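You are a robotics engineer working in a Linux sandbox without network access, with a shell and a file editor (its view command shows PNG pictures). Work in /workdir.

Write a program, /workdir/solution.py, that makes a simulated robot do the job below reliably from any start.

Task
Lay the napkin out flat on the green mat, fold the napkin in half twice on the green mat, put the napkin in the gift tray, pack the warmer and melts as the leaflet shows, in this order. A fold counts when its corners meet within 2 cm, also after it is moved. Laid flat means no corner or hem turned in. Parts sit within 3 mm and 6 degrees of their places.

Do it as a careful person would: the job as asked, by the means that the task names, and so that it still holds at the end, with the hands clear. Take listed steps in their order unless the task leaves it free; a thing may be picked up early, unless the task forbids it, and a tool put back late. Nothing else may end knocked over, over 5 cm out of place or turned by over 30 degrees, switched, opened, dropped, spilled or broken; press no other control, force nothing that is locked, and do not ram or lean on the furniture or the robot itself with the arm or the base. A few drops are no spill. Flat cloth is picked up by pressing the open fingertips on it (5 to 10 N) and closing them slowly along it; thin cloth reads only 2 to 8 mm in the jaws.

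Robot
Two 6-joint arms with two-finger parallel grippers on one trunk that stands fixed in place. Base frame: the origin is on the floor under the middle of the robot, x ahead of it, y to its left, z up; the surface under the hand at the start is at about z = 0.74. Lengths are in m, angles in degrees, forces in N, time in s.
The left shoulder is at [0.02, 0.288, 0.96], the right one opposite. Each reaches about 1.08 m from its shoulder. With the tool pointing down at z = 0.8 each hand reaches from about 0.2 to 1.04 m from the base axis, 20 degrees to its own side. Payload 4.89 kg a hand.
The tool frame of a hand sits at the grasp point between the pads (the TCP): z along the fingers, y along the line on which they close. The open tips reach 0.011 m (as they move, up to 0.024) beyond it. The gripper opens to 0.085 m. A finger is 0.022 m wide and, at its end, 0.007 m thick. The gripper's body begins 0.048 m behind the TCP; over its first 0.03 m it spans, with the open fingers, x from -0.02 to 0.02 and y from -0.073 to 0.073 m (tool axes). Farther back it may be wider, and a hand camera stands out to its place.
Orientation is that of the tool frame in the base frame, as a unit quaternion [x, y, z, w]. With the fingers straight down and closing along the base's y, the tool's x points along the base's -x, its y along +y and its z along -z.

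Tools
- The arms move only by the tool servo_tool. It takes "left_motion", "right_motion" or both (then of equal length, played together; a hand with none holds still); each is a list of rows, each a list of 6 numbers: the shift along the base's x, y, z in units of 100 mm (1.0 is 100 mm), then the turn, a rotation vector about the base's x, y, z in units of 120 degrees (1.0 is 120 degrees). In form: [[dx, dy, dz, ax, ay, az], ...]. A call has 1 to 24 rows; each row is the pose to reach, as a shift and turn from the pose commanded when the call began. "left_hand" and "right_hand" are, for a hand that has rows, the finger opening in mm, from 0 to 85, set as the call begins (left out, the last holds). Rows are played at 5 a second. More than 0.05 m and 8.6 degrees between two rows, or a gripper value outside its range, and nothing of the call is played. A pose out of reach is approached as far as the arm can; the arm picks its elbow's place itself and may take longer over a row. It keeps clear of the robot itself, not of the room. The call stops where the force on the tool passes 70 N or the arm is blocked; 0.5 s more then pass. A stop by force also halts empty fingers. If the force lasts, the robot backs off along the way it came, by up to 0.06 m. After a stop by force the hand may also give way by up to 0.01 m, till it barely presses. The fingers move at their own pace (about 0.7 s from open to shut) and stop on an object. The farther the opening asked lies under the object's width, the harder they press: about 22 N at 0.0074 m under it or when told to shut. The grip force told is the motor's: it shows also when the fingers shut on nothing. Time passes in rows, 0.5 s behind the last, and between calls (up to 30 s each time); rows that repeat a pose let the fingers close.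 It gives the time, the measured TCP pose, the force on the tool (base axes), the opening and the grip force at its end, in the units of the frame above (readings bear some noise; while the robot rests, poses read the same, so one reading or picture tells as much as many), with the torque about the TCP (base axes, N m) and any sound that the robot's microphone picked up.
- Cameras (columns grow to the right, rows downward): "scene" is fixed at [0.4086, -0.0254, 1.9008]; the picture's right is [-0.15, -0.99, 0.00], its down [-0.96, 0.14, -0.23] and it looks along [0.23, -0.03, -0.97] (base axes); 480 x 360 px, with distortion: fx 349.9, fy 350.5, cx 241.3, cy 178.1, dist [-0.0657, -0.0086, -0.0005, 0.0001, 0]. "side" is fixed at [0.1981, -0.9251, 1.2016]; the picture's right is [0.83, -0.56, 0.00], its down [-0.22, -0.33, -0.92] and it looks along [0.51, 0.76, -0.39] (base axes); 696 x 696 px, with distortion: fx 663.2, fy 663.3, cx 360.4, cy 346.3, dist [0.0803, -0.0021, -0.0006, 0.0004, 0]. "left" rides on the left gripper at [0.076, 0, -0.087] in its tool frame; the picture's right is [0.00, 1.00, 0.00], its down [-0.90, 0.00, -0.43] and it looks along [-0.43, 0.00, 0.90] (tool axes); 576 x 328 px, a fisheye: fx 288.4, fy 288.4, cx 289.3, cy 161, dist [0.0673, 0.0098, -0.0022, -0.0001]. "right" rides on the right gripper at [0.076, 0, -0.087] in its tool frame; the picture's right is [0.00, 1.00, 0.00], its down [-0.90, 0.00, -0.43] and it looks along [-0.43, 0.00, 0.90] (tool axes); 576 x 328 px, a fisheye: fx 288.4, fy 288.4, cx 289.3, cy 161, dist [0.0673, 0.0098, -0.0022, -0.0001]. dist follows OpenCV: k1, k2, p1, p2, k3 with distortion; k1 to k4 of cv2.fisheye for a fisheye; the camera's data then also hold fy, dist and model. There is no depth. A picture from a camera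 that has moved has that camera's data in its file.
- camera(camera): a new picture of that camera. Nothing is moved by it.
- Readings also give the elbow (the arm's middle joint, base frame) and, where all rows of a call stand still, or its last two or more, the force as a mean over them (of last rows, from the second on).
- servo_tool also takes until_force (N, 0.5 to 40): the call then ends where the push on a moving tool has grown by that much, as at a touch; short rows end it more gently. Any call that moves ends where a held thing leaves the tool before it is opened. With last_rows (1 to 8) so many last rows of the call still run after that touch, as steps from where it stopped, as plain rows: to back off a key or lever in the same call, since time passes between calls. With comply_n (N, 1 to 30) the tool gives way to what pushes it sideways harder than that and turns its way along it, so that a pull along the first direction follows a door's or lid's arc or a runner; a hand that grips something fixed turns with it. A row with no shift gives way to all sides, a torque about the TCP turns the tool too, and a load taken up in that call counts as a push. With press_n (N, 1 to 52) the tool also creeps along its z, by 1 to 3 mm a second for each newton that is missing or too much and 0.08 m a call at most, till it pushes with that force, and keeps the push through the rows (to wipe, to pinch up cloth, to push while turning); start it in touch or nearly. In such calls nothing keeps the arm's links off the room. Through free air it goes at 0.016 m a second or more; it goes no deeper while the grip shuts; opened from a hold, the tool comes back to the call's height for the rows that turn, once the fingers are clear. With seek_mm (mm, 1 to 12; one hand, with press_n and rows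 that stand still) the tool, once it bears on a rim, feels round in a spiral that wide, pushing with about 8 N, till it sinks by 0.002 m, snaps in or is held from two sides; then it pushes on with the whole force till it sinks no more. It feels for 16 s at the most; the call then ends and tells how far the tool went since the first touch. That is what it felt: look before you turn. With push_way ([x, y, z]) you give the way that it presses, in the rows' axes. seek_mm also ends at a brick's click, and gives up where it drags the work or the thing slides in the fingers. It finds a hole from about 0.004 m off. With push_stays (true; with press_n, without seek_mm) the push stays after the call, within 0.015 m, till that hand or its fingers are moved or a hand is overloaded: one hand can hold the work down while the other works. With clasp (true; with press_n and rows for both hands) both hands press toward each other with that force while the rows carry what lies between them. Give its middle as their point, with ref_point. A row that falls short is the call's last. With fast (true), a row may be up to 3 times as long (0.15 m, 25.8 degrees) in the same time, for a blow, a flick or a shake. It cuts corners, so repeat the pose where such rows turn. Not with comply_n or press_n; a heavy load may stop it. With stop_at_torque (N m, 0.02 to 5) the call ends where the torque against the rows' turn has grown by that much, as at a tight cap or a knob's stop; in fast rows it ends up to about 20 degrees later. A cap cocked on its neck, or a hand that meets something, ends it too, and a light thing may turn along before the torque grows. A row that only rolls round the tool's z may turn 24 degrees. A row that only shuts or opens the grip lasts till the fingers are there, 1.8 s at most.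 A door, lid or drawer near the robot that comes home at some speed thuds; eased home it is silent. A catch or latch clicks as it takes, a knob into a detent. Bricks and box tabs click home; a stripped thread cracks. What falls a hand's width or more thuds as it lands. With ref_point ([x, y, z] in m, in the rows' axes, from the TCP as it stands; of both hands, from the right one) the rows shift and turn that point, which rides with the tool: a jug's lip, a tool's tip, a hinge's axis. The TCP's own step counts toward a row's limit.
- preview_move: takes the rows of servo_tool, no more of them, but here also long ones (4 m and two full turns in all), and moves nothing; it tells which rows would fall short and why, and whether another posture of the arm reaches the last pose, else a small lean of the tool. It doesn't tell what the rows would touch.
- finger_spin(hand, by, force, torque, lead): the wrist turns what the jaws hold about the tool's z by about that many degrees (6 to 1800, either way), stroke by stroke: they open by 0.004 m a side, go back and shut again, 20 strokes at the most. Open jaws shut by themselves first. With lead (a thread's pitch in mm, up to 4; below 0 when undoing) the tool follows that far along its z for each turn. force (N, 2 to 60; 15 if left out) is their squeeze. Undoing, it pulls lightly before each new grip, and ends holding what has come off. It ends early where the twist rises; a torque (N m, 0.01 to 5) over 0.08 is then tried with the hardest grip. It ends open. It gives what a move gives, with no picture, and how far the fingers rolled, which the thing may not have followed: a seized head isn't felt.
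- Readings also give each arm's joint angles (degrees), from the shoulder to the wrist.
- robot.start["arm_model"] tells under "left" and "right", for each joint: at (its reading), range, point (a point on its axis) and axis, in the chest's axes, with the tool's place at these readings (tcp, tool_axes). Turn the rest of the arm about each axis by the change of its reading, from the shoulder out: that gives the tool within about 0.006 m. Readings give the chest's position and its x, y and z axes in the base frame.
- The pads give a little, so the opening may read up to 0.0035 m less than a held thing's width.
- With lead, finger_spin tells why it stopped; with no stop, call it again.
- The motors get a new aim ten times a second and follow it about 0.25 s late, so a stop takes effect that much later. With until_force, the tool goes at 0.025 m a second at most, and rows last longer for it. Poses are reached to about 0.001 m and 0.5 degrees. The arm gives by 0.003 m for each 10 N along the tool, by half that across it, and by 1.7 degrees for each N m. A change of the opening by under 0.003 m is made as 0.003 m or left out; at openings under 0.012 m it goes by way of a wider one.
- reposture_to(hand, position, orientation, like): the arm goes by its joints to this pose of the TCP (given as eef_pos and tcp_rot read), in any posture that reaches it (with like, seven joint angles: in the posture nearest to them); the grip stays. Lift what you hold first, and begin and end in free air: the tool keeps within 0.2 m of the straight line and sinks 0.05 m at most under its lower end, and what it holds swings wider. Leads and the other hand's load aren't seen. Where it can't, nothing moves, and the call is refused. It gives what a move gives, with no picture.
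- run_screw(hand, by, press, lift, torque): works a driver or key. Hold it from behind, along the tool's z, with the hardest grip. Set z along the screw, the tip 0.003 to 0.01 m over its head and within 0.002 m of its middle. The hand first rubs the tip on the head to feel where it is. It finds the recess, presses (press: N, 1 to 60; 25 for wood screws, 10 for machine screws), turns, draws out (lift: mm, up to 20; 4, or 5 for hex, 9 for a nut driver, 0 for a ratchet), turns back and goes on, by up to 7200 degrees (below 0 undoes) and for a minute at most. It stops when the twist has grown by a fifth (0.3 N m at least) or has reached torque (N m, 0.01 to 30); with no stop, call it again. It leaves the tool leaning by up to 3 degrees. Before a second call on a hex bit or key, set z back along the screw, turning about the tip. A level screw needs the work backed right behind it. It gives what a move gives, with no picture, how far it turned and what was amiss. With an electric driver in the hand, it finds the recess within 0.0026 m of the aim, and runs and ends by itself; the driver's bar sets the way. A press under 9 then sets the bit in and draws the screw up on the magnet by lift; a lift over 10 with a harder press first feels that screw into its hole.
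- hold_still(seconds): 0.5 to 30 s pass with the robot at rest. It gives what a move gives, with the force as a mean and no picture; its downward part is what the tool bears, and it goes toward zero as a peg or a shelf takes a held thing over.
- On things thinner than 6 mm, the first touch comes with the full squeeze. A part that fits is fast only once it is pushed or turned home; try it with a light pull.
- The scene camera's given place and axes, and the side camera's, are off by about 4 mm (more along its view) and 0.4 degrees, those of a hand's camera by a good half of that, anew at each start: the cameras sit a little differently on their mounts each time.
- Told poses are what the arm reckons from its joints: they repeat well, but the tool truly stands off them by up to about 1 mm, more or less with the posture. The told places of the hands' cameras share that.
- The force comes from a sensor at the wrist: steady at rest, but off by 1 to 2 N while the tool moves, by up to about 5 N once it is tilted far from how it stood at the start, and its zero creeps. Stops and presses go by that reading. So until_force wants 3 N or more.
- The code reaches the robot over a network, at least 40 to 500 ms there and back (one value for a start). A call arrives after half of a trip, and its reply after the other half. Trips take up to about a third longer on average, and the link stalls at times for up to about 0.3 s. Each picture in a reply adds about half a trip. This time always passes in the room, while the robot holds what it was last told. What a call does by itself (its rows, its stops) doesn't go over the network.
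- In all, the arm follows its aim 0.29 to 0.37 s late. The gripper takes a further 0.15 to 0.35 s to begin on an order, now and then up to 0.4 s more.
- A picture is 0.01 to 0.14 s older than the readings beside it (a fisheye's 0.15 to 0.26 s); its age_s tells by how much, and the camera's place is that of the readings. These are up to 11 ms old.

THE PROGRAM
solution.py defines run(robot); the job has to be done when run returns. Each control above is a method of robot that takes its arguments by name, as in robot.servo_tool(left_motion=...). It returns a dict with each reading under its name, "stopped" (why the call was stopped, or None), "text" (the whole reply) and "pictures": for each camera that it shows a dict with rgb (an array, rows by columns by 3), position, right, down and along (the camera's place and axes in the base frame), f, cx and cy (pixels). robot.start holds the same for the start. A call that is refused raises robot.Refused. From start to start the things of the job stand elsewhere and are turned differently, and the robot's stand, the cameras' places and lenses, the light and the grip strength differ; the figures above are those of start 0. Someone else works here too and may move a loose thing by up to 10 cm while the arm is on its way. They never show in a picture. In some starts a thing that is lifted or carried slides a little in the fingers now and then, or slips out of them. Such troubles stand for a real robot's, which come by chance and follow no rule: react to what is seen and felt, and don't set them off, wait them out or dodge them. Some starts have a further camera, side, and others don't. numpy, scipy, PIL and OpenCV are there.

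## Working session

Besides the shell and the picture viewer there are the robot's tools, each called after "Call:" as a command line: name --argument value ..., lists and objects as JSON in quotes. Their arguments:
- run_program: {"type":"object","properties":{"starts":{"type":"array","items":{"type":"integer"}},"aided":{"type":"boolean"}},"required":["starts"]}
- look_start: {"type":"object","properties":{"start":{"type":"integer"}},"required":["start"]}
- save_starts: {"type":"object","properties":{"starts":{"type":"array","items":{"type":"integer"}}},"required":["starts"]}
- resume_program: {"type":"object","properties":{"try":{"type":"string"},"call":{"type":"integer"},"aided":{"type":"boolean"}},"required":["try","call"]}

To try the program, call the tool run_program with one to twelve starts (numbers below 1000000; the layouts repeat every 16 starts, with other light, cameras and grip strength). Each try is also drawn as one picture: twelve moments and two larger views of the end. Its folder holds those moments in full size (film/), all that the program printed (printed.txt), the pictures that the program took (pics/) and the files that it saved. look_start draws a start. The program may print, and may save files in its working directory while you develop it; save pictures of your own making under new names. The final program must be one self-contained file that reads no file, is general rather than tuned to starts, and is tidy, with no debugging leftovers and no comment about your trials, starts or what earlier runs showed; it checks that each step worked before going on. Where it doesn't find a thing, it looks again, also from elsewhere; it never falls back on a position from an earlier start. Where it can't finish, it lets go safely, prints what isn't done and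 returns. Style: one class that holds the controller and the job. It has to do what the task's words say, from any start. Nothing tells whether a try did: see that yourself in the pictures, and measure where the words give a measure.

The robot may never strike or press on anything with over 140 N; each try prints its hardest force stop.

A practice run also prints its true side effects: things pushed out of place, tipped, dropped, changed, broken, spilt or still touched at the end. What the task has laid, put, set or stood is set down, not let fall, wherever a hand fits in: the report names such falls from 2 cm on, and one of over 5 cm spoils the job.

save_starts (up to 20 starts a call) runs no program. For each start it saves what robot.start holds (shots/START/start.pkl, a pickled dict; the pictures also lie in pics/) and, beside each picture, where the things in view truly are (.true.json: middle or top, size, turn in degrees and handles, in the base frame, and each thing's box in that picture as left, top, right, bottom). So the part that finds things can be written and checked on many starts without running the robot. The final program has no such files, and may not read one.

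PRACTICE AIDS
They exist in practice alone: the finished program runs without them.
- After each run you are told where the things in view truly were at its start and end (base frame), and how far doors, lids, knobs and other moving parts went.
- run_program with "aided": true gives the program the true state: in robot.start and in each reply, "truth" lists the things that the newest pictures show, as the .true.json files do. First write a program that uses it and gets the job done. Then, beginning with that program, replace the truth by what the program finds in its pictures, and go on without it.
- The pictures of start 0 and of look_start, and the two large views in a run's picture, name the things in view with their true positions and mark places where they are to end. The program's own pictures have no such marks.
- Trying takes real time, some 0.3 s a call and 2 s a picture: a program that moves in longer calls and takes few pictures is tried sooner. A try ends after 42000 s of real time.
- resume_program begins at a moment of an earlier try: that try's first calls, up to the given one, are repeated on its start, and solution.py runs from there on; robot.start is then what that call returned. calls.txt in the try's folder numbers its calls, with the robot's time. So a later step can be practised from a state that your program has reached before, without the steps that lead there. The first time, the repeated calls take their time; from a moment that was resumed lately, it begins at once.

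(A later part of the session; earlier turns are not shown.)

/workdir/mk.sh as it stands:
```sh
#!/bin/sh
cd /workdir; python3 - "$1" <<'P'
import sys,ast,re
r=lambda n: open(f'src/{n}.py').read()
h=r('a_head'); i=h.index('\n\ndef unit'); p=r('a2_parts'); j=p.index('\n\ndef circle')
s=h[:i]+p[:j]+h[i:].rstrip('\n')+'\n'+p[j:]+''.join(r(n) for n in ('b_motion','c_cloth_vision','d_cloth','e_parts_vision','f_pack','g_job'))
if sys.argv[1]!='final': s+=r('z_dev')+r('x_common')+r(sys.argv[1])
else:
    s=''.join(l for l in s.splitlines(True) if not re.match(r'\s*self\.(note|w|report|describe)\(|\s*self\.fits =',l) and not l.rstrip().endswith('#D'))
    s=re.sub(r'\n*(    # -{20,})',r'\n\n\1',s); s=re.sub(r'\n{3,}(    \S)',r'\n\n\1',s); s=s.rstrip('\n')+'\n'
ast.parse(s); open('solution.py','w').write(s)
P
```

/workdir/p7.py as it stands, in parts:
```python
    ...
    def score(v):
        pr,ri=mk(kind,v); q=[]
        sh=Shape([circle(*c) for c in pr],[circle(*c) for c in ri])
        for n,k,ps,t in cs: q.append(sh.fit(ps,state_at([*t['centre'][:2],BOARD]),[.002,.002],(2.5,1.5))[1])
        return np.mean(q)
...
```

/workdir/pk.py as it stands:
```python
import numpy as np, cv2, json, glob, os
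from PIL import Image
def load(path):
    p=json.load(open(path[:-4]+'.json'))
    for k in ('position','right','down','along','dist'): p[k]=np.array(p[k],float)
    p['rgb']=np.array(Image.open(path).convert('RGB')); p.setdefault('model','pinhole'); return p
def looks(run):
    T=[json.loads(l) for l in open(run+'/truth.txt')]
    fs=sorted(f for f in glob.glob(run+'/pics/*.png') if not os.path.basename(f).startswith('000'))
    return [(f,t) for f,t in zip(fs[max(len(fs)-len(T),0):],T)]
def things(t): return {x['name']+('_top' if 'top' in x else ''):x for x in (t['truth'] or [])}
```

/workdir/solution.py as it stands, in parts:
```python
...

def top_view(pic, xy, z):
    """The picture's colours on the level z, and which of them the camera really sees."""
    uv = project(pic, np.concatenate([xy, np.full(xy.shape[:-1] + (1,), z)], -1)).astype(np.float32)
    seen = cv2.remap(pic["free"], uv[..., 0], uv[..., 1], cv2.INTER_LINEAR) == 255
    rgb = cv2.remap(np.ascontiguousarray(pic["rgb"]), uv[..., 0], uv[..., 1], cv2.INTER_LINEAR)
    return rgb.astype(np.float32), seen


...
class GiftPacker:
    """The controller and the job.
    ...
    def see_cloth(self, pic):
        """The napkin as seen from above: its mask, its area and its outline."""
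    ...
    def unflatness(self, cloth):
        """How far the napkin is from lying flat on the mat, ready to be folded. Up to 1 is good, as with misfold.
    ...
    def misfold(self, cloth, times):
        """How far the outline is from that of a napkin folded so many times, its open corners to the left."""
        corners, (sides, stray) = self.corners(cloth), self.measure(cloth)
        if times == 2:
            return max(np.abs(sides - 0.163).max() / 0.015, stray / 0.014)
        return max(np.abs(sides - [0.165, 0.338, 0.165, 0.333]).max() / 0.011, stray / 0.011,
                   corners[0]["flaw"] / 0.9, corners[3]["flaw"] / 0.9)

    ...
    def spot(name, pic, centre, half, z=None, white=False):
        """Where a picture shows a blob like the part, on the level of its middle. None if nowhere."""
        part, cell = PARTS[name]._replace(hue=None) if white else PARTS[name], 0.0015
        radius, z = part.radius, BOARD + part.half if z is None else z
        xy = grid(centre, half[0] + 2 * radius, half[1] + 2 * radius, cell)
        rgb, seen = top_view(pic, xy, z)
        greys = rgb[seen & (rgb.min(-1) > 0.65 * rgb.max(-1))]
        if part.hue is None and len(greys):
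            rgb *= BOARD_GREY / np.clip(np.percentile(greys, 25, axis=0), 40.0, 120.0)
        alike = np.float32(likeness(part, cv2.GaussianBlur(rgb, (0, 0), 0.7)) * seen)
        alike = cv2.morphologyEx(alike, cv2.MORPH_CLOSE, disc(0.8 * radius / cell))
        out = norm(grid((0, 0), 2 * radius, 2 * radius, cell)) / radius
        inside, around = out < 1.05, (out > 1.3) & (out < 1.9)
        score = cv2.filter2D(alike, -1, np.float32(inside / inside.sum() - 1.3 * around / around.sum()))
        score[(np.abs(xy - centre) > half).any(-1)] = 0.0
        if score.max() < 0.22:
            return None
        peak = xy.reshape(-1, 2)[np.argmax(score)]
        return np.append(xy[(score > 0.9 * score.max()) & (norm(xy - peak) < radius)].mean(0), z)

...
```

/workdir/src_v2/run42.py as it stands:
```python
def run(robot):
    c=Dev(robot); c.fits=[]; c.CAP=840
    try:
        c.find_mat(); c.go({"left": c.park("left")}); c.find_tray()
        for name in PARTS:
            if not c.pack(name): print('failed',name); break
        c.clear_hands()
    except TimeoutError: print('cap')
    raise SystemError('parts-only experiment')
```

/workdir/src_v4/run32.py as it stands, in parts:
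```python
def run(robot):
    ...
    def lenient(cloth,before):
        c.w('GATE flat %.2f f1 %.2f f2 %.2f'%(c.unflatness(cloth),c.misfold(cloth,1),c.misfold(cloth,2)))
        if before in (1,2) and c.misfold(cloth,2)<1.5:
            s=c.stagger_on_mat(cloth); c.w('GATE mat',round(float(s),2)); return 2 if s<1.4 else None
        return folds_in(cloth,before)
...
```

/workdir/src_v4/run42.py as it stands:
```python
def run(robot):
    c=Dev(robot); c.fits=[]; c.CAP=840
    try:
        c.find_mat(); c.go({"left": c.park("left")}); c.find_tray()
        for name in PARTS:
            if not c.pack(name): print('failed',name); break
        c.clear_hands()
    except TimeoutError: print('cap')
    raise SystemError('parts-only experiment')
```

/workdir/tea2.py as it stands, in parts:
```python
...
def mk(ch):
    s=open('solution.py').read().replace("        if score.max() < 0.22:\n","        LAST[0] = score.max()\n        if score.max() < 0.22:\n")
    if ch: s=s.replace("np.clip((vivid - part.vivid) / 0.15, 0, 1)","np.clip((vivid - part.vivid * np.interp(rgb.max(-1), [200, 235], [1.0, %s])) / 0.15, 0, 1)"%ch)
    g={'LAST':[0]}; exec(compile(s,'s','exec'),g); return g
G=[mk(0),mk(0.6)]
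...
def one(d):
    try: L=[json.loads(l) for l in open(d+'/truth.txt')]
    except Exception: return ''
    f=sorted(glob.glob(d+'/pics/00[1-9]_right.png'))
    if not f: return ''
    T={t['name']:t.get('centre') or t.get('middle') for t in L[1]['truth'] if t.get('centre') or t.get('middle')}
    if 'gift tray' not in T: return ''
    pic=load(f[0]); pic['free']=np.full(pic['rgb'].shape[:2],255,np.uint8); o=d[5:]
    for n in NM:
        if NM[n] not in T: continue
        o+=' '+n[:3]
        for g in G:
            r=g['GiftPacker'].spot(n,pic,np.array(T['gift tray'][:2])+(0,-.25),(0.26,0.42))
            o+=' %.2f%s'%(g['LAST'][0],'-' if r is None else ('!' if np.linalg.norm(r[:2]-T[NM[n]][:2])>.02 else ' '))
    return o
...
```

View /workdir/runs/066_start307/film.png

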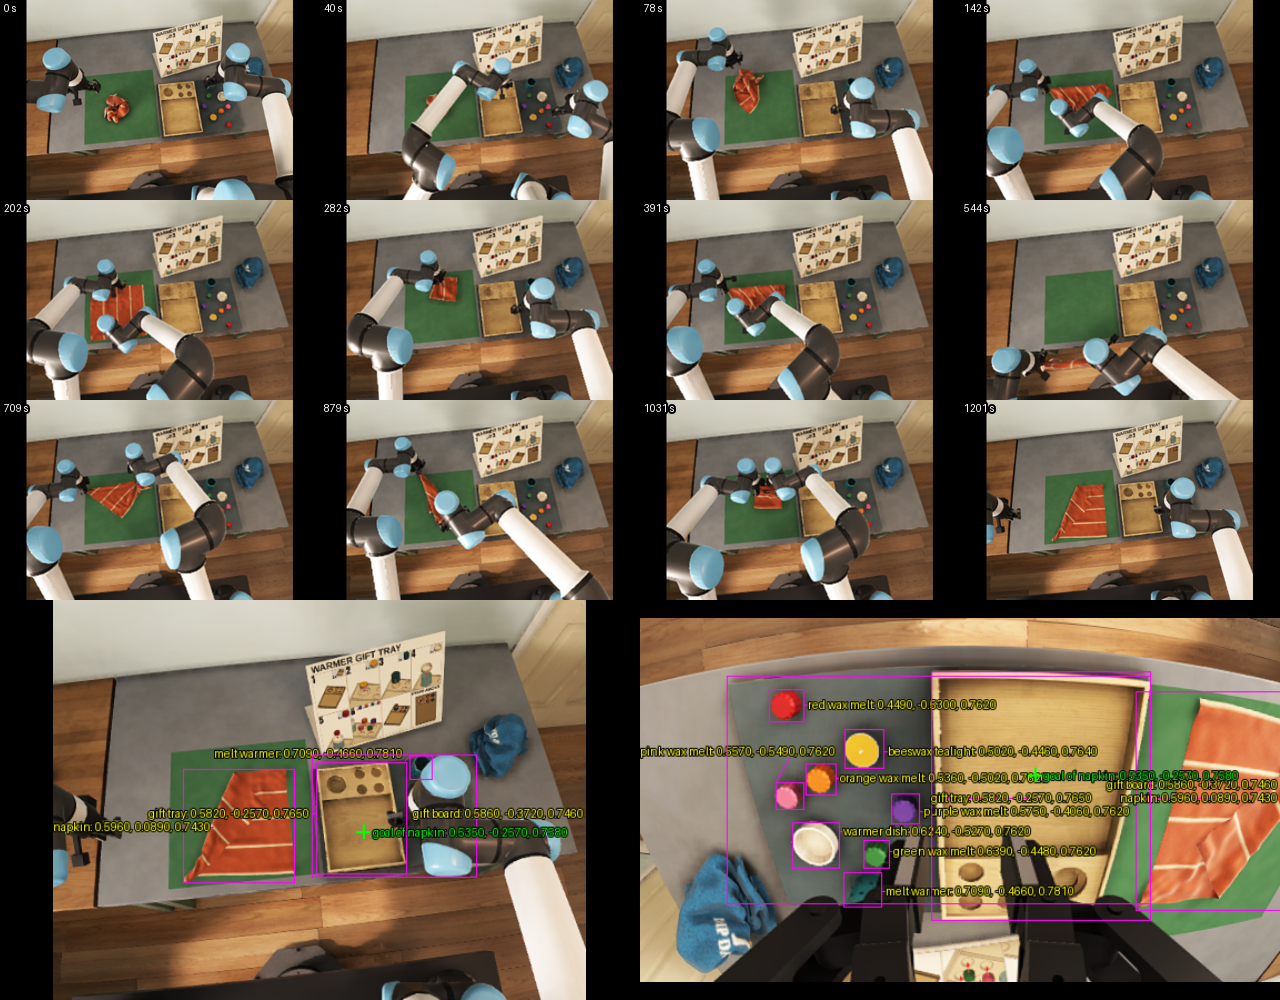

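View /workdir/runs/066_start310/film.png

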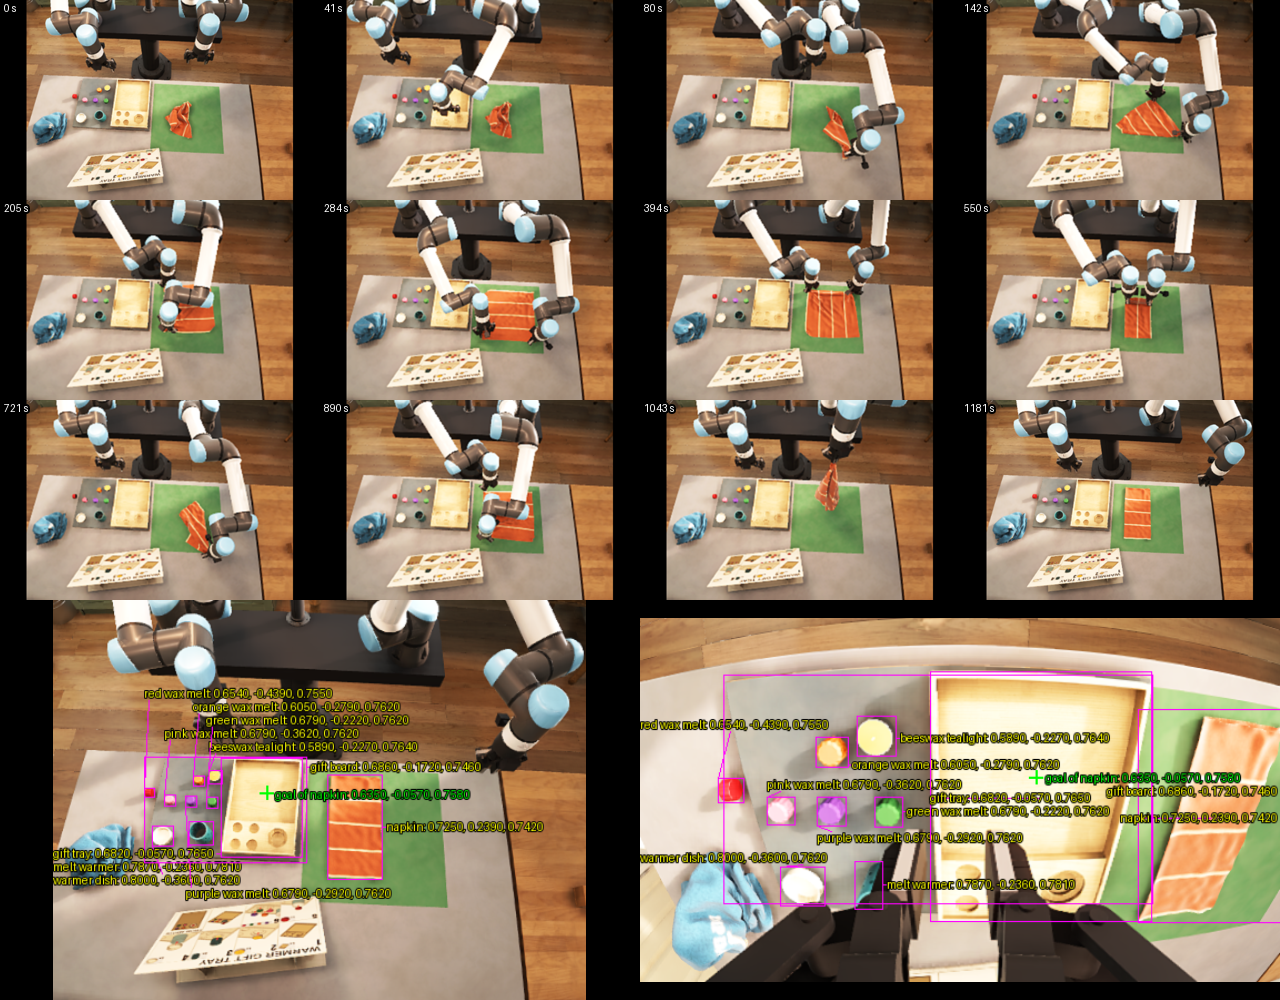

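View /workdir/runs/066_start312/film.png

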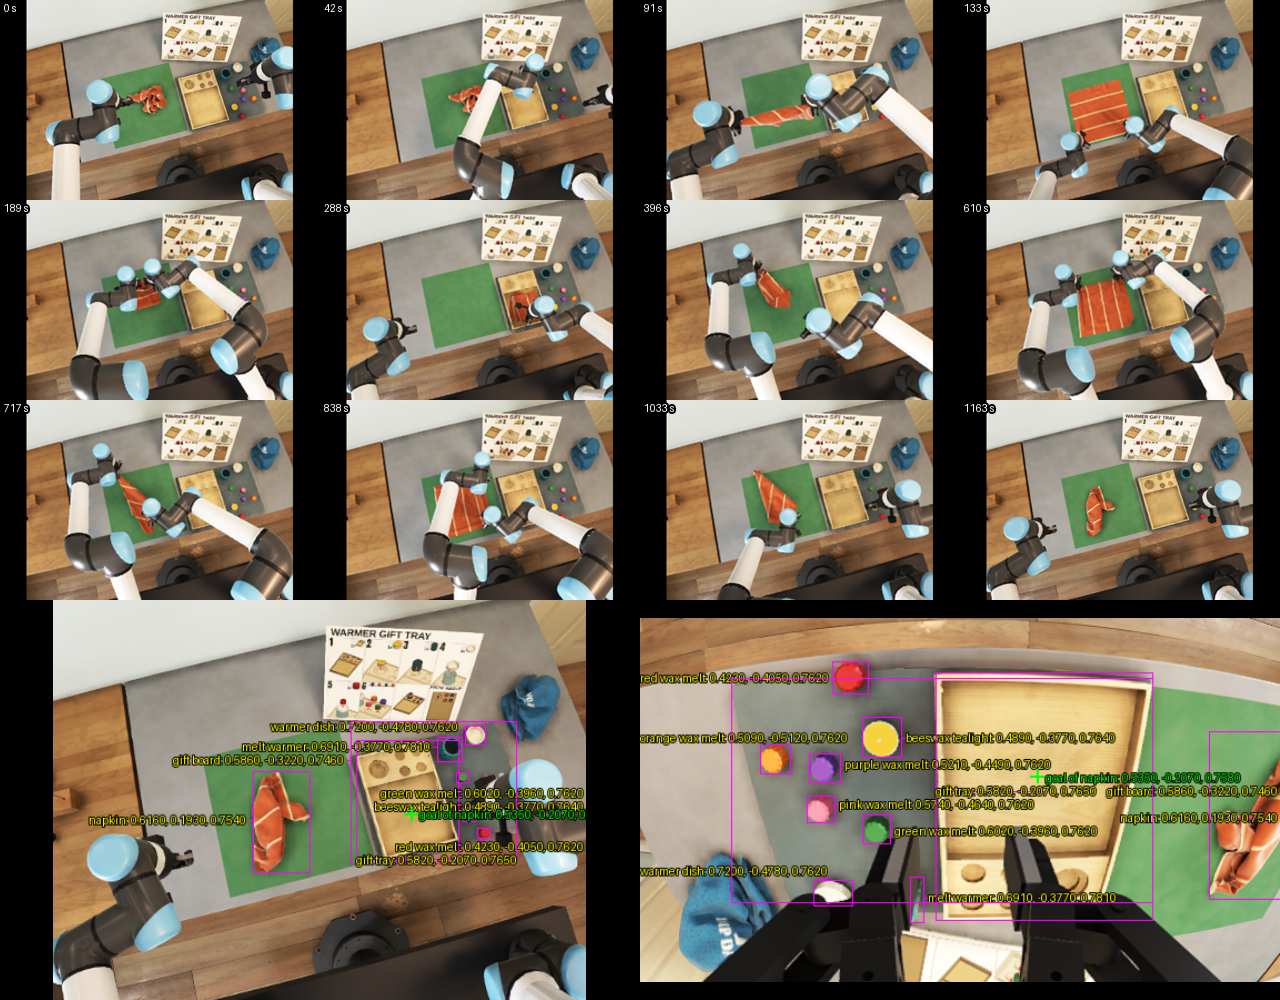

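```bash
cd /workdir; grep -n "def settle_on_mat" -A30 solution.py; cat > m310.py <<'P'
import numpy as np,cv2,glob,os,json
from pk import load
import solution as S
from scipy.spatial.distance import pdist
G=S.GiftPacker.__new__(S.GiftPacker); G.mat=np.array([.748,.298])
d='runs/066_start310'; ims=[]
for f in sorted(glob.glob(d+'/pics/*.png'),key=lambda f:int(os.path.basename(f).split('_')[0])):
    if 'scene' in f or 'side' in f: continue
    j=json.load(open(f[:-4]+'.json')); p=np.array(j['position']); n=os.path.basename(f)[:-4]
    pic=load(f); pic['free']=np.full(pic['rgb'].shape[:2],255,np.uint8)
    if 'left' in f and p[2]>1.24:
        c=G.see_cloth(pic)
        if c is None: print(n,None); continue
        print(n,'area %.3f'%c['area'],'flat %.2f'%G.unflatness(c),'f1 %.2f'%G.misfold(c,1),'f2 %.2f'%G.misfold(c,2))
    elif p[2]<1.02 and p[1]>0.05: print('   close',n,p.round(2))
    else: continue
    im=cv2.resize(cv2.imread(f),None,fx=.4,fy=.4); cv2.putText(im,n,(2,12),0,.45,(255,0,0),1); ims.append(im)
ims=ims[:48]; ims+=[ims[0]*0]*(-len(ims)%6)
cv2.imwrite('m310.png',np.vstack([np.hstack(ims[i:i+6]) for i in range(0,len(ims),6)]))
pic=load(sorted(glob.glob(d+'/pics/00[1-9]_right.png'))[0]); pic['free']=np.full(pic['rgb'].shape[:2],255,np.uint8)
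for n in S.PARTS: print(n,G.spot(n,pic,np.array([.682,-.307]),(0.2,0.17)))
P
timeout 100 python3 m310.py
```

```text
1111:    def settle_on_mat(self, cloth):
1112-        """Press the twice folded napkin's open corner down. Returns how far its corners then seem to be apart."""
1113-        corners = self.corners(cloth)
1114-        middle, inward = np.mean([corner["tip"] for corner in corners], 0), corners[3]["inward"]
1115-
1116-        def seen():
1117-            pic = self.view(corners[3]["tip"] - (0.01, 0.06), 0.93, -90, "left")
1118-            return self.open_corner(pic, middle, TABLE + 0.003, inward)
1119-
1120-        ends = seen()
1121-        if ends is not None:
1122-            self.press_down("left", ends[0], TABLE, inward + 135)
1123-            ends = seen()
1124-        return np.inf if ends is None else pdist(ends).max()
1125-
1126-    def in_bay(self):
1127-        """Whether the napkin lies within its bay of the tray."""
1128-        bay, turn = self.on_tray(BAY, 0.0), np.degrees(self.tray[5])
1129-        self.go({"left": self.park("left"), "right": self.raised("right", 0.95)}, grip={"right": 85})
1130-        pic, xy = self.view(self.on_tray(BAY - 0.04, 0.0), 0.95, -90), grid(bay, 0.17, 0.17, CELL)
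1131-        cloth = xy[largest(self.napkin_mask(pic, xy, BAY_FLOOR + 0.006))]
1132-        farthest = np.abs((cloth - bay) @ np.column_stack([unit(turn), unit(turn + 90)])).max(initial=0.0)
1133-        return 0 < farthest < 0.122
1134-
1135-    def corner_in_tray(self):
1136-        """The stowed napkin's open corner, seen from right over it."""
1137-        pic = self.view(self.on_tray(BAY - 0.06, 0.0), 0.885, -90)
1138-        return self.open_corner(pic, self.on_tray(BAY, 0.0), BAY_FLOOR + 0.002, np.degrees(self.tray[5]) - 45)
1139-
1140-    def draw_out(self, corner, shift):
1141-        """Press on the stowed napkin near the corner of its top layer, and slide that layer by a shift."""
038_left area 0.025 flat 12.76 f1 16.06 f2 4.69
040_left area 0.025 flat 12.79 f1 15.92 f2 4.74
   close 042_left [0.6  0.29 0.92]
   close 062_left [0.77 0.35 0.93]
   close 077_right [0.64 0.19 0.91]
   close 092_right [0.53 0.32 0.9 ]
113_left area 0.103 flat 7.93 f1 20.37 f2 17.04
   close 116_left [0.79 0.23 0.93]
   close 117_right [0.51 0.13 0.92]
   close 128_right [0.51 0.13 0.92]
138_left area 0.101 flat inf f1 14.01 f2 10.41
   close 141_left [0.78 0.22 0.93]
   close 142_right [0.52 0.1  0.92]
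161_left area 0.108 flat 3.67 f1 19.37 f2 14.34
   close 163_left [0.83 0.2  0.92]
   close 164_right [0.55 0.07 0.92]
183_left area 0.109 flat 5.14 f1 19.67 f2 14.56
   close 186_left [0.94 0.5  0.92]
   close 187_right [0.9  0.17 0.95]
206_left area 0.108 flat 5.29 f1 19.48 f2 14.82
   close 208_left [0.83 0.39 0.93]
   close 219_right [0.65 0.16 0.92]
   close 233_right [0.52 0.32 0.9 ]
252_left area 0.108 flat 5.67 f1 22.75 f2 16.81
   close 254_left [0.78 0.33 0.92]
   close 255_right [0.48 0.32 0.92]
257_left area 0.108 flat 5.67 f1 22.91 f2 16.93
   close 260_left [0.81 0.24 0.92]
   close 261_right [0.52 0.13 0.93]
   close 271_left [0.81 0.24 0.93]
288_left area 0.107 flat 4.24 f1 19.06 f2 14.99
   close 290_left [0.83 0.21 0.93]
   close 291_right [0.53 0.11 0.93]
309_left area 0.111 flat 3.37 f1 19.43 f2 14.39
   close 311_left [0.81 0.29 0.93]
   close 312_right [0.52 0.27 0.92]
323_left area 0.057 flat 9.02 f1 0.41 f2 11.73
   close 325_left [0.56 0.37 0.9 ]
   close 326_right [0.56 0.09 0.9 ]
   close 334_left [0.68 0.36 0.94]
   close 336_left [0.8  0.37 0.91]
   close 337_right [0.79 0.08 0.91]
   close 339_left [0.83 0.37 0.89]
   close 340_right [0.8  0.08 0.87]
357_left area 0.029 flat 9.17 f1 15.66 f2 0.41
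   close 360_left [0.89 0.34 1.02]
   close 369_left [0.89 0.33 1.02]
   close 371_left [0.91 0.33 0.93]
   close 385_left [0.82 0.36 0.93]
   close 400_left [0.79 0.36 0.93]
   close 409_left [0.79 0.36 0.92]
418_left area 0.038 flat inf f1 17.79 f2 13.18
   close 420_left [0.91 0.4  0.91]
   close 434_left [0.59 0.35 0.93]
   close 442_left [0.59 0.35 0.92]
   close 454_right [0.63 0.19 0.92]
   close 467_right [0.52 0.32 0.9 ]
484_left area 0.108 flat 6.22 f1 24.64 f2 18.20
   close 486_left [0.8  0.25 0.93]
   close 487_right [0.52 0.12 0.92]
   close 496_left [0.8  0.25 0.93]
510_left area 0.108 flat 4.77 f1 18.87 f2 15.08
   close 512_left [0.83 0.22 0.93]
   close 513_right [0.54 0.12 0.93]
   close 524_right [0.54 0.12 0.92]
539_left area 0.109 flat 3.81 f1 19.91 f2 14.73
   close 541_left [0.81 0.3  0.93]
   close 542_right [0.52 0.28 0.93]
554_left area 0.057 flat 9.18 f1 0.77 f2 11.54
   close 556_left [0.56 0.36 0.9 ]
   close 557_right [0.56 0.08 0.9 ]
   close 564_left [0.68 0.36 0.94]
   close 566_left [0.79 0.36 0.91]
   close 567_right [0.79 0.08 0.91]
   close 569_left [0.82 0.36 0.89]
   close 570_right [0.81 0.08 0.88]
588_left area 0.030 flat 9.11 f1 15.33 f2 4.29
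   close 590_left [0.95 0.32 0.93]
   close 603_left [0.55 0.27 0.93]
   close 615_right [0.62 0.18 0.92]
   close 627_right [0.6  0.26 0.9 ]
644_left area 0.108 flat 6.31 f1 20.36 f2 16.80
   close 646_left [0.78 0.22 0.93]
   close 647_right [0.51 0.12 0.92]
661_left area 0.110 flat 4.53 f1 20.91 f2 15.47
   close 663_left [0.81 0.31 0.92]
   close 664_right [0.51 0.29 0.92]
tealight None
warmer [ 0.78989189 -0.24012162  0.7808    ]
dish [ 0.80096875 -0.36749219  0.7625    ]
red melt [ 0.64876316 -0.44073684  0.7625    ]
purple melt [ 0.67583333 -0.29691667  0.7625    ]
orange melt [ 0.53470968 -0.14456452  0.7625    ]
green melt [ 0.6751 -0.2266  0.7625]
pink melt [ 0.67417857 -0.37053571  0.7625    ]
```

View /workdir/m310.png

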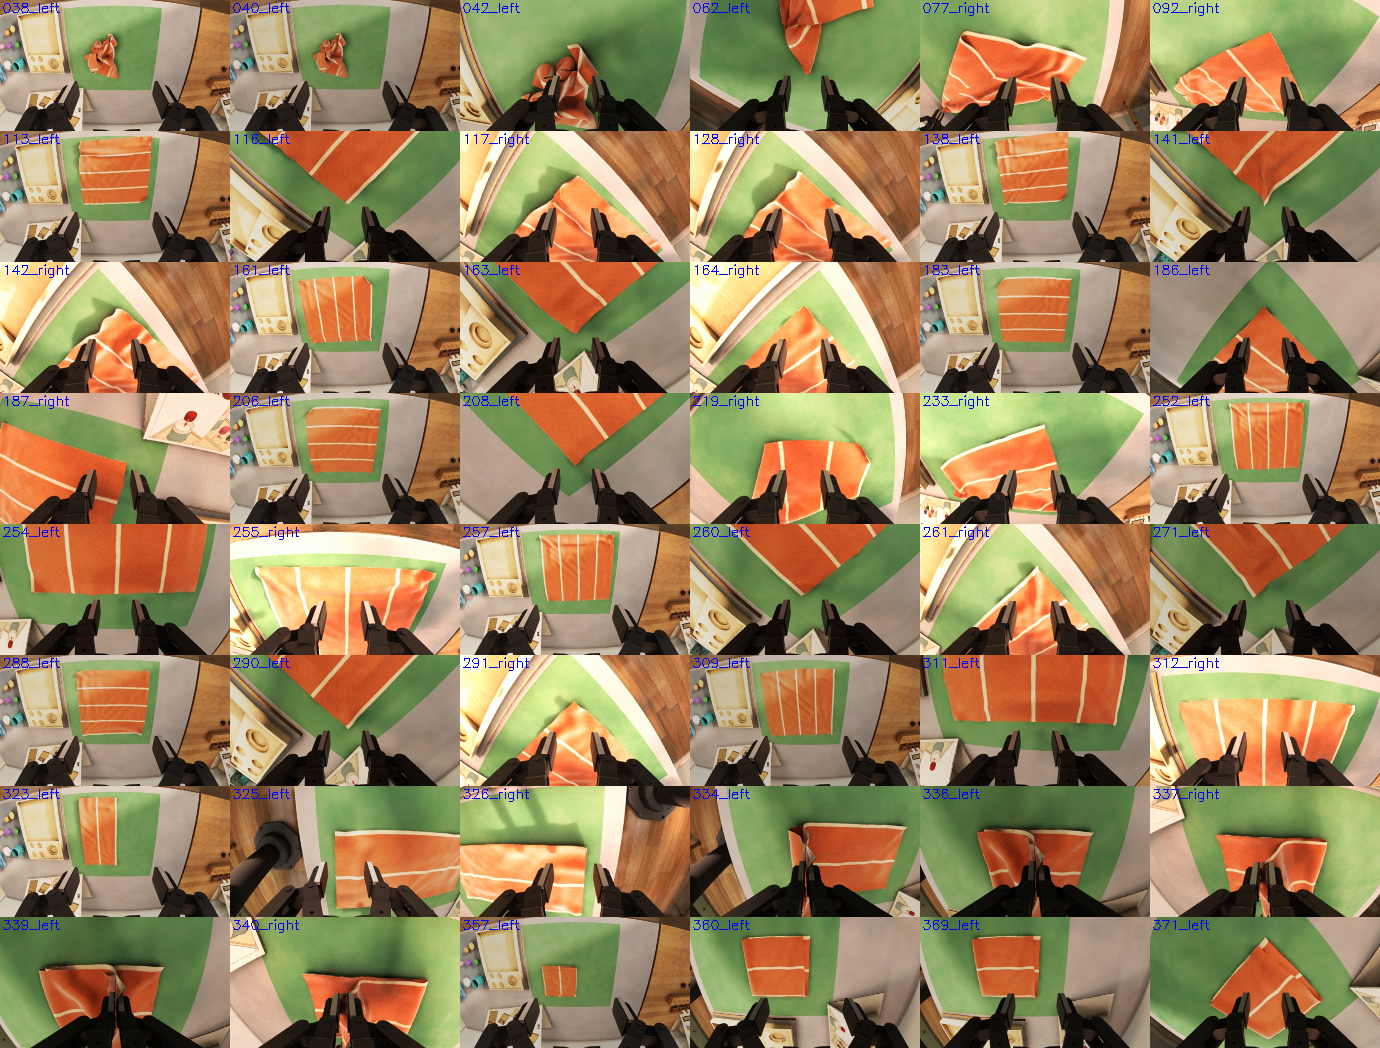

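```bash
cd /workdir; cp solution.py final_v5.py; rm -rf src_v5; cp -r src src_v5; sed -i 's/c.CAP=840/c.CAP=560/' src/run42.py; ./mk.sh run42; grep -n "CAP" src/z_dev.py src/x_common.py
```

```text
src/z_dev.py:5:    CAP=5400; STEPS=[]; BACK=0.037; IRON=True
src/z_dev.py:11:        if time.time()-self.t0>self.CAP: raise TimeoutError
```

Call:
run_program --starts '[310,306,307,312]' --aided true

```text
start 310: the program crashed; ended at 402 s after 274 calls; force stops 0; side effects: none; picture: runs/067_start310/film.png
truly, at the start (base frame, m): napkin middle [0.755, 0.252, 0.764], its own corners [[0.655, 0.276, 0.741], [0.73, 0.193, 0.741], [0.729, 0.229, 0.793], [0.885, 0.303, 0.742]], 22% lying open; green mat top [0.748, 0.298, 0.74], turned -90.0 degrees; gift tray top [0.635, -0.057, 0.758], turned -90.0 degrees; beeswax tealight middle [0.589, -0.227, 0.764], turned -90.0 degrees; melt warmer middle [0.787, -0.236, 0.781], turned 34.0 degrees; warmer dish middle [0.8, -0.36, 0.762], turned -44.0 degrees; pink wax melt middle [0.679, -0.362, 0.762], turned -90.0 degrees; green wax melt middle [0.679, -0.222, 0.762], turned -90.0 degrees; orange wax melt middle [0.605, -0.279, 0.762], turned 71.0 degrees; purple wax melt middle [0.679, -0.292, 0.762], turned -90.0 degrees; red wax melt middle [0.654, -0.439, 0.755], turned 4.0 degrees; gift board middle [0.686, -0.172, 0.746], turned -90.0 degrees; gift tray middle [0.682, -0.057, 0.765], turned -90.0 degrees
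truly, at the end (base frame, m): napkin middle [0.755, 0.252, 0.764], its own corners [[0.655, 0.276, 0.741], [0.73, 0.193, 0.741], [0.729, 0.229, 0.793], [0.885, 0.303, 0.742]], 22% lying open; green mat top [0.748, 0.298, 0.74], turned -90.0 degrees; gift tray top [0.634, -0.057, 0.758], turned -90.0 degrees; beeswax tealight middle [0.786, -0.002, 0.77], turned -60.0 degrees; melt warmer middle [0.786, -0.002, 0.794], turned 34.0 degrees; warmer dish middle [0.787, -0.002, 0.826], turned -45.0 degrees; pink wax melt middle [0.679, -0.362, 0.762], turned -90.0 degrees; green wax melt middle [0.679, -0.222, 0.762], turned -90.0 degrees; orange wax melt middle [0.605, -0.279, 0.762], turned 71.0 degrees; purple wax melt middle [0.812, -0.129, 0.775], turned -90.0 degrees; red wax melt middle [0.787, -0.002, 0.836], turned 50.0 degrees; gift board middle [0.686, -0.172, 0.746], turned -90.0 degrees; gift tray middle [0.682, -0.057, 0.765], turned -90.0 degrees
failed orange melt
Traceback (most recent call last):
  File "solution.py", line 1850, in run
    raise SystemError('parts-only experiment')
SystemError: parts-only experiment

start 306: the program crashed; ended at 338 s after 225 calls; force stops 0; side effects: none; picture: runs/067_start306/film.png
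truly, at the start (base frame, m): napkin middle [0.761, 0.14, 0.761], its own corners [[0.679, 0.171, 0.745], [0.72, 0.074, 0.741], [0.725, 0.112, 0.758], [0.794, 0.217, 0.764]], 20% lying open; green mat top [0.748, 0.148, 0.74], turned -90.0 degrees; gift tray top [0.635, -0.207, 0.758], turned -90.0 degrees; beeswax tealight middle [0.589, -0.36, 0.764], turned 40.0 degrees; melt warmer middle [0.769, -0.397, 0.781], turned -90.0 degrees; warmer dish middle [0.769, -0.497, 0.762], turned -90.0 degrees; pink wax melt middle [0.615, -0.508, 0.762], turned -89.0 degrees; green wax melt middle [0.832, -0.412, 0.762], turned 6.0 degrees; orange wax melt middle [0.605, -0.455, 0.762], turned 112.0 degrees; purple wax melt middle [0.646, -0.381, 0.762], turned -4.0 degrees; red wax melt middle [0.568, -0.589, 0.755], turned -4.0 degrees; gift board middle [0.686, -0.322, 0.746], turned -90.0 degrees; gift tray middle [0.682, -0.207, 0.765], turned -90.0 degrees; gift leaflet middle [1.059, -0.28, 0.873], turned -90.0 degrees
truly, at the end (base frame, m): napkin middle [0.761, 0.14, 0.761], its own corners [[0.679, 0.171, 0.745], [0.72, 0.074, 0.741], [0.725, 0.112, 0.758], [0.794, 0.217, 0.764]], 20% lying open; green mat top [0.748, 0.148, 0.74], turned -90.0 degrees; gift tray top [0.635, -0.207, 0.758], turned -90.0 degrees; beeswax tealight middle [0.787, -0.151, 0.77], turned 110.0 degrees; melt warmer middle [0.787, -0.151, 0.794], turned -89.0 degrees; warmer dish middle [0.788, -0.151, 0.826], turned -90.0 degrees; pink wax melt middle [0.761, -0.226, 0.775], turned -59.0 degrees; green wax melt middle [0.761, -0.278, 0.775], turned 7.0 degrees; orange wax melt middle [0.813, -0.226, 0.775], turned 77.0 degrees; purple wax melt middle [0.813, -0.278, 0.775],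 turned -4.0 degrees; red wax melt middle [0.788, -0.151, 0.836], turned -50.0 degrees; gift board middle [0.686, -0.322, 0.746], turned -90.0 degrees; gift tray middle [0.682, -0.207, 0.765], turned -90.0 degrees
Traceback (most recent call last):
  File "solution.py", line 1850, in run
    raise SystemError('parts-only experiment')
SystemError: parts-only experiment

start 307: the program crashed; ended at 332 s after 226 calls; force stops 0; side effects: none; picture: runs/067_start307/film.png
truly, at the start (base frame, m): napkin middle [0.622, 0.118, 0.765], its own corners [[0.561, 0.192, 0.753], [0.588, 0.094, 0.741], [0.559, 0.118, 0.771], [0.707, 0.107, 0.779]], 17% lying open; green mat top [0.648, 0.098, 0.74], turned -90.0 degrees; gift tray top [0.535, -0.257, 0.758], turned -90.0 degrees; beeswax tealight middle [0.502, -0.446, 0.764], turned -140.0 degrees; melt warmer middle [0.709, -0.466, 0.781], turned 17.0 degrees; warmer dish middle [0.624, -0.527, 0.762], turned -170.0 degrees; pink wax melt middle [0.557, -0.549, 0.762], turned -90.0 degrees; green wax melt middle [0.639, -0.448, 0.762], turned -47.0 degrees; orange wax melt middle [0.536, -0.502, 0.762], turned 97.0 degrees; purple wax melt middle [0.575, -0.406, 0.762], turned 141.0 degrees; red wax melt middle [0.449, -0.53, 0.762], turned -137.0 degrees; gift board middle [0.586, -0.372, 0.746], turned -90.0 degrees; gift tray middle [0.582, -0.257, 0.765], turned -90.0 degrees; gift leaflet middle [0.937, -0.357, 0.873], turned -78.0 degrees
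truly, at the end (base frame, m): napkin middle [0.622, 0.118, 0.765], its own corners [[0.561, 0.192, 0.753], [0.588, 0.094, 0.741], [0.559, 0.118, 0.771], [0.707, 0.107, 0.779]], 17% lying open; green mat top [0.648, 0.098, 0.74], turned -90.0 degrees; gift tray top [0.534, -0.257, 0.758], turned -90.0 degrees; beeswax tealight middle [0.686, -0.201, 0.77], turned -141.0 degrees; melt warmer middle [0.687, -0.2, 0.794], turned 17.0 degrees; warmer dish middle [0.687, -0.201, 0.826], turned -170.0 degrees; pink wax melt middle [0.661, -0.276, 0.775], turned -35.0 degrees; green wax melt middle [0.661, -0.329, 0.775], turned -47.0 degrees; orange wax melt middle [0.712, -0.276, 0.775], turned 92.0 degrees; purple wax melt middle [0.712, -0.329, 0.775], turned -149.0 degrees; red wax melt middle [0.686, -0.201, 0.836], turned -136.0 degrees; gift board middle [0.586, -0.372, 0.746], turned -90.0 degrees; gift tray middle [0.582, -0.257, 0.765], turned -90.0 degrees
Traceback (most recent call last):
  File "solution.py", line 1850, in run
    raise SystemError('parts-only experiment')
SystemError: parts-only experiment

start 312: the program crashed; ended at 336 s after 209 calls; force stops 0; side effects: none; picture: runs/067_start312/film.png
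truly, at the start (base frame, m): napkin middle [0.666, 0.095, 0.764], its own corners [[0.575, 0.089, 0.742], [0.624, -0.002, 0.741], [0.619, 0.026, 0.744], [0.714, 0.221, 0.754]], 21% lying open; green mat top [0.648, 0.148, 0.74], turned -90.0 degrees; gift tray top [0.535, -0.207, 0.758], turned -90.0 degrees; beeswax tealight middle [0.489, -0.377, 0.764], turned -90.0 degrees; melt warmer middle [0.691, -0.377, 0.781], turned -73.0 degrees; warmer dish middle [0.72, -0.478, 0.762], turned 21.0 degrees; pink wax melt middle [0.574, -0.464, 0.762], turned 95.0 degrees; green wax melt middle [0.602, -0.396, 0.762], turned -163.0 degrees; orange wax melt middle [0.509, -0.512, 0.762], turned -90.0 degrees; purple wax melt middle [0.521, -0.449, 0.762], turned 180.0 degrees; red wax melt middle [0.423, -0.405, 0.762], turned 90.0 degrees; gift board middle [0.586, -0.322, 0.746], turned -90.0 degrees; gift tray middle [0.582, -0.207, 0.765], turned -90.0 degrees; gift leaflet middle [0.929, -0.261, 0.873], turned -107.0 degrees
truly, at the end (base frame, m): napkin middle [0.666, 0.095, 0.764], its own corners [[0.575, 0.089, 0.742], [0.624, -0.002, 0.741], [0.619, 0.026, 0.744], [0.714, 0.221, 0.754]], 21% lying open; green mat top [0.648, 0.148, 0.74], turned -90.0 degrees; gift tray top [0.535, -0.207, 0.758], turned -90.0 degrees; beeswax tealight middle [0.687, -0.152, 0.77], turned -90.0 degrees; melt warmer middle [0.686, -0.152, 0.794], turned -74.0 degrees; warmer dish middle [0.687, -0.152, 0.826], turned 21.0 degrees; pink wax melt middle [0.662, -0.227, 0.775], turned 125.0 degrees; green wax melt middle [0.662, -0.279, 0.775], turned -163.0 degrees; orange wax melt middle [0.713, -0.227, 0.775], turned -115.0 degrees; purple wax melt middle [0.713, -0.278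, 0.775], turned 179.0 degrees; red wax melt middle [0.687, -0.152, 0.836], turned 90.0 degrees; gift board middle [0.586, -0.322, 0.746], turned -90.0 degrees; gift tray middle [0.582, -0.207, 0.765], turned -90.0 degrees
Traceback (most recent call last):
  File "solution.py", line 1850, in run
    raise SystemError('parts-only experiment')
SystemError: parts-only experiment
```

```bash
cd /workdir; ./mk.sh final; grep " P orange" runs/067_start310/log.txt | cut -c1-150 | head; cat > m311.py <<'P'
import numpy as np,cv2,glob,os
from pk import load
s=open('solution.py').read().replace("        if score.max() < 0.22:\n","        LAST[0] = score.max()\n        if score.max() < 0.22:\n")
g={'LAST':[0]}; exec(compile(s,'s','exec'),g)
fs=sorted(glob.glob('runs/067_start310/pics/*_right.png'),key=lambda f:int(os.path.basename(f).split('_')[0])); ims=[]
for f in fs[1:2]+fs[-18:]:
    pic=load(f); pic['free']=np.full(pic['rgb'].shape[:2],255,np.uint8); o=os.path.basename(f)[:3]+' z%.2f'%pic['position'][2]; row=[]
    for n,c in (('orange melt',(.605,-.279)),('pink melt',(.679,-.362)),('green melt',(.679,-.222))):
        xy=g['grid'](np.array(c),.03,.03,.0015); rgb,seen=g['top_view'](pic,xy,.765); m=(g['norm'](xy-c)<.013)&seen
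        if m.sum()<100: o+=' | -'; continue
        red,yel=g['tints'](rgb[m]); g['GiftPacker'].spot(n,pic,np.array(c),(.02,.02))
        o+=' | %s hue %s viv %s sc %.2f'%(np.median(rgb[m],0).round(),np.percentile(np.degrees(np.arctan2(yel-.07,red)),[15,50,85]).round(),np.percentile(np.hypot(red,yel-.07),[15,50,85]).round(2),g['LAST'][0])
        if n[0]=='o': ims.append(cv2.resize(np.uint8(rgb)[...,::-1],(120,120)))
    r=g['GiftPacker'].spot('orange melt',pic,np.array([.682,-.307]),(.2,.17)); print(o[:175],None if r is None else r[:2].round(2),round(g['LAST'][0],2))
cv2.imwrite('m311.png',np.hstack(ims[:11]))
P
python3 m311.py
```

```text
[261s c262.4] P orange melt stance [534.4, -145.5, 773.3] tilt 107 [(np.float64(0.5), 107, 87), (np.float64(0.39), 102, -179), (np.float64(0.38), 9, -
[265s c267.8] P orange melt last [537.9, -146.9, 773.3] tilt 107 0.37 TRUE [0.605, -0.279, 0.762] 0 err [-67.1, 132.1, 11.3]
[276s c279.8] P orange melt stance [543.2, -145.2, 763.4] tilt 79 [(np.float64(0.42), 105, 82), (np.float64(0.42), 79, 1), (np.float64(0.41), 109, -17
[279s c284.7] P orange melt last [542.6, -147.6, 763.4] tilt 79 0.21 TRUE [0.605, -0.279, 0.762] 0 err [-62.4, 131.4, 1.4]
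[289s c295.1] P orange melt stance [545.1, -145.1, 763.4] tilt 70 [(np.float64(0.52), 110, 180), (np.float64(0.49), 76, 1), (np.float64(0.42), 99, 87)
[292s c300.0] P orange melt last [543.4, -147.8, 763.4] tilt 70 0.27 TRUE [0.605, -0.279, 0.762] 0 err [-61.6, 131.2, 1.4]
[302s c310.3] P orange melt stance [545.8, -145.7, 772.2] tilt 106 [(np.float64(0.4), 106, 89), (np.float64(0.36), 73, -1), (np.float64(0.32), 50, -7)
[307s c317.0] P orange melt last [542.9, -148.7, 772.2] tilt 106 0.27 TRUE [0.605, -0.279, 0.762] 0 err [-62.1, 130.3, 10.2]
[317s c327.2] P orange melt stance [545.2, -145.0, 763.0] tilt 69 [(np.float64(0.48), 111, 180), (np.float64(0.46), 104, 83), (np.float64(0.43), 72, -
[321s c332.1] P orange melt last [543.0, -147.8, 763.0] tilt 69 0.27 TRUE [0.605, -0.279, 0.762] 0 err [-62.0, 131.2, 1.0]
004 z1.19 | [254. 245. 191.] hue [56. 78. 81.] viv [0.16 0.17 0.31] sc 0.12 | [254. 222. 224.] hue [-42. -31. -12.] viv [0.1  0.15 0.2 ] sc 0.28 | [185. 233. 130.] hue [112. 1 [ 0.53 -0.14] 0.39
246 z0.88 | [105.  69.  50.] hue [18. 24. 31.] viv [0.23 0.39 0.46] sc 0.00 | [33. 18.  9.] hue [31. 39. 45.] viv [0.51 0.58 0.67] sc 0.02 | [174. 236. 121.] hue [114. 117. 12 [ 0.54 -0.14] 0.49
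252 z0.95 | [254. 228. 158.] hue [69. 71. 76.] viv [0.16 0.29 0.37] sc 0.39 | - | [167. 228. 114.] hue [116. 117. 121.] viv [0.52 0.65 0.86] sc 0.47 [ 0.54 -0.15] 0.42
255 z0.95 | [255. 254. 180.] hue [83. 90. 91.] viv [0.06 0.26 0.31] sc 0.15 | [255. 253. 254.] hue [-90. -87. -47.] viv [0.07 0.07 0.11] sc 0.18 | [193. 252. 134.] hue [114. 1 [ 0.54 -0.15] 0.34
258 z0.92 | [98. 72. 55.] hue [20. 28. 58.] viv [0.27 0.3  1.28] sc 0.56 | - | - [ 0.54 -0.14] 0.57
263 z0.95 | [254. 225. 156.] hue [66. 68. 74.] viv [0.15 0.29 0.38] sc 0.44 | - | [165. 225. 114.] hue [116. 117. 122.] viv [0.49 0.65 0.9 ] sc 0.46 [ 0.6  -0.28] 0.44
267 z0.95 | [255. 234. 159.] hue [73. 76. 87.] viv [0.15 0.31 0.4 ] sc 0.28 | [254. 225. 226.] hue [-43. -33. -23.] viv [0.1  0.14 0.2 ] sc 0.20 | [172. 232. 118.] hue [116. 1 [ 0.54 -0.14] 0.41
270 z0.90 | - | - | [113.  78.  61.] hue [21. 24. 29.] viv [0.35 0.37 0.38] sc 0.00 [ 0.6  -0.27] 0.44
275 z0.94 | [254. 230. 164.] hue [68. 70. 75.] viv [0.16 0.26 0.32] sc 0.48 | - | [167. 227. 114.] hue [116. 117. 122.] viv [0.55 0.65 0.91] sc 0.45 [ 0.6  -0.27] 0.47
278 z0.94 | [254. 241. 185.] hue [70. 74. 82.] viv [0.12 0.19 0.33] sc 0.40 | - | [168. 229. 116.] hue [116. 117. 123.] viv [0.49 0.64 0.89] sc 0.51 [ 0.59 -0.28] 0.39
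282 z0.94 | [254. 246. 190.] hue [72. 81. 88.] viv [0.11 0.18 0.4 ] sc 0.33 | [254. 235. 235.] hue [-82. -41. -23.] viv [0.06 0.1  0.2 ] sc 0.44 | [34. 26. 22.] hue [ 2. 16. 3 [ 0.6  -0.29] 0.34
285 z1.19 | [254. 254. 198.] hue [65. 89. 90.] viv [0.12 0.17 0.2 ] sc 0.08 | [254. 231. 233.] hue [-66. -40. -19.] viv [0.07 0.12 0.15] sc 0.17 | [191. 242. 133.] hue [113. 1 [ 0.53 -0.14] 0.35
288 z0.95 | [255. 239. 183.] hue [69. 73. 82.] viv [0.12 0.19 0.28] sc 0.49 | - | [169. 228. 116.] hue [116. 118. 123.] viv [0.54 0.64 0.91] sc 0.53 [ 0.59 -0.28] 0.49
291 z0.95 | [254. 247. 174.] hue [80. 84. 90.] viv [0.12 0.26 0.34] sc 0.25 | - | [181. 245. 125.] hue [115. 117. 122.] viv [0.49 0.64 0.89] sc 0.46 [ 0.54 -0.15] 0.4
294 z0.94 | [254. 246. 168.] hue [80. 84. 90.] viv [0.12 0.29 0.34] sc 0.20 | [254. 239. 239.] hue [-70. -49. -30.] viv [0.07 0.09 0.15] sc 0.13 | [182. 244. 125.] hue [115. 1 [ 0.54 -0.14] 0.39
298 z0.93 | - | - | [171. 229. 116.] hue [115. 116. 121.] viv [0.56 0.64 0.8 ] sc 0.30 [ 0.54 -0.15] 0.48
303 z0.95 | [254. 231. 163.] hue [69. 72. 80.] viv [0.15 0.27 0.35] sc 0.40 | - | [168. 229. 114.] hue [116. 117. 121.] viv [0.52 0.66 0.92] sc 0.43 [ 0.54 -0.15] 0.44
306 z0.95 | [254. 226. 156.] hue [67. 69. 73.] viv [0.18 0.31 0.38] sc 0.28 | [254. 219. 219.] hue [-40. -26. -20.] viv [0.09 0.16 0.22] sc 0.35 | [165. 222. 113.] hue [116. 1 [ 0.54 -0.14] 0.41
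309 z0.92 | [103.  77.  61.] hue [20. 26. 51.] viv [0.27 0.29 1.19] sc 0.43 | - | - [ 0.54 -0.14] 0.6
```

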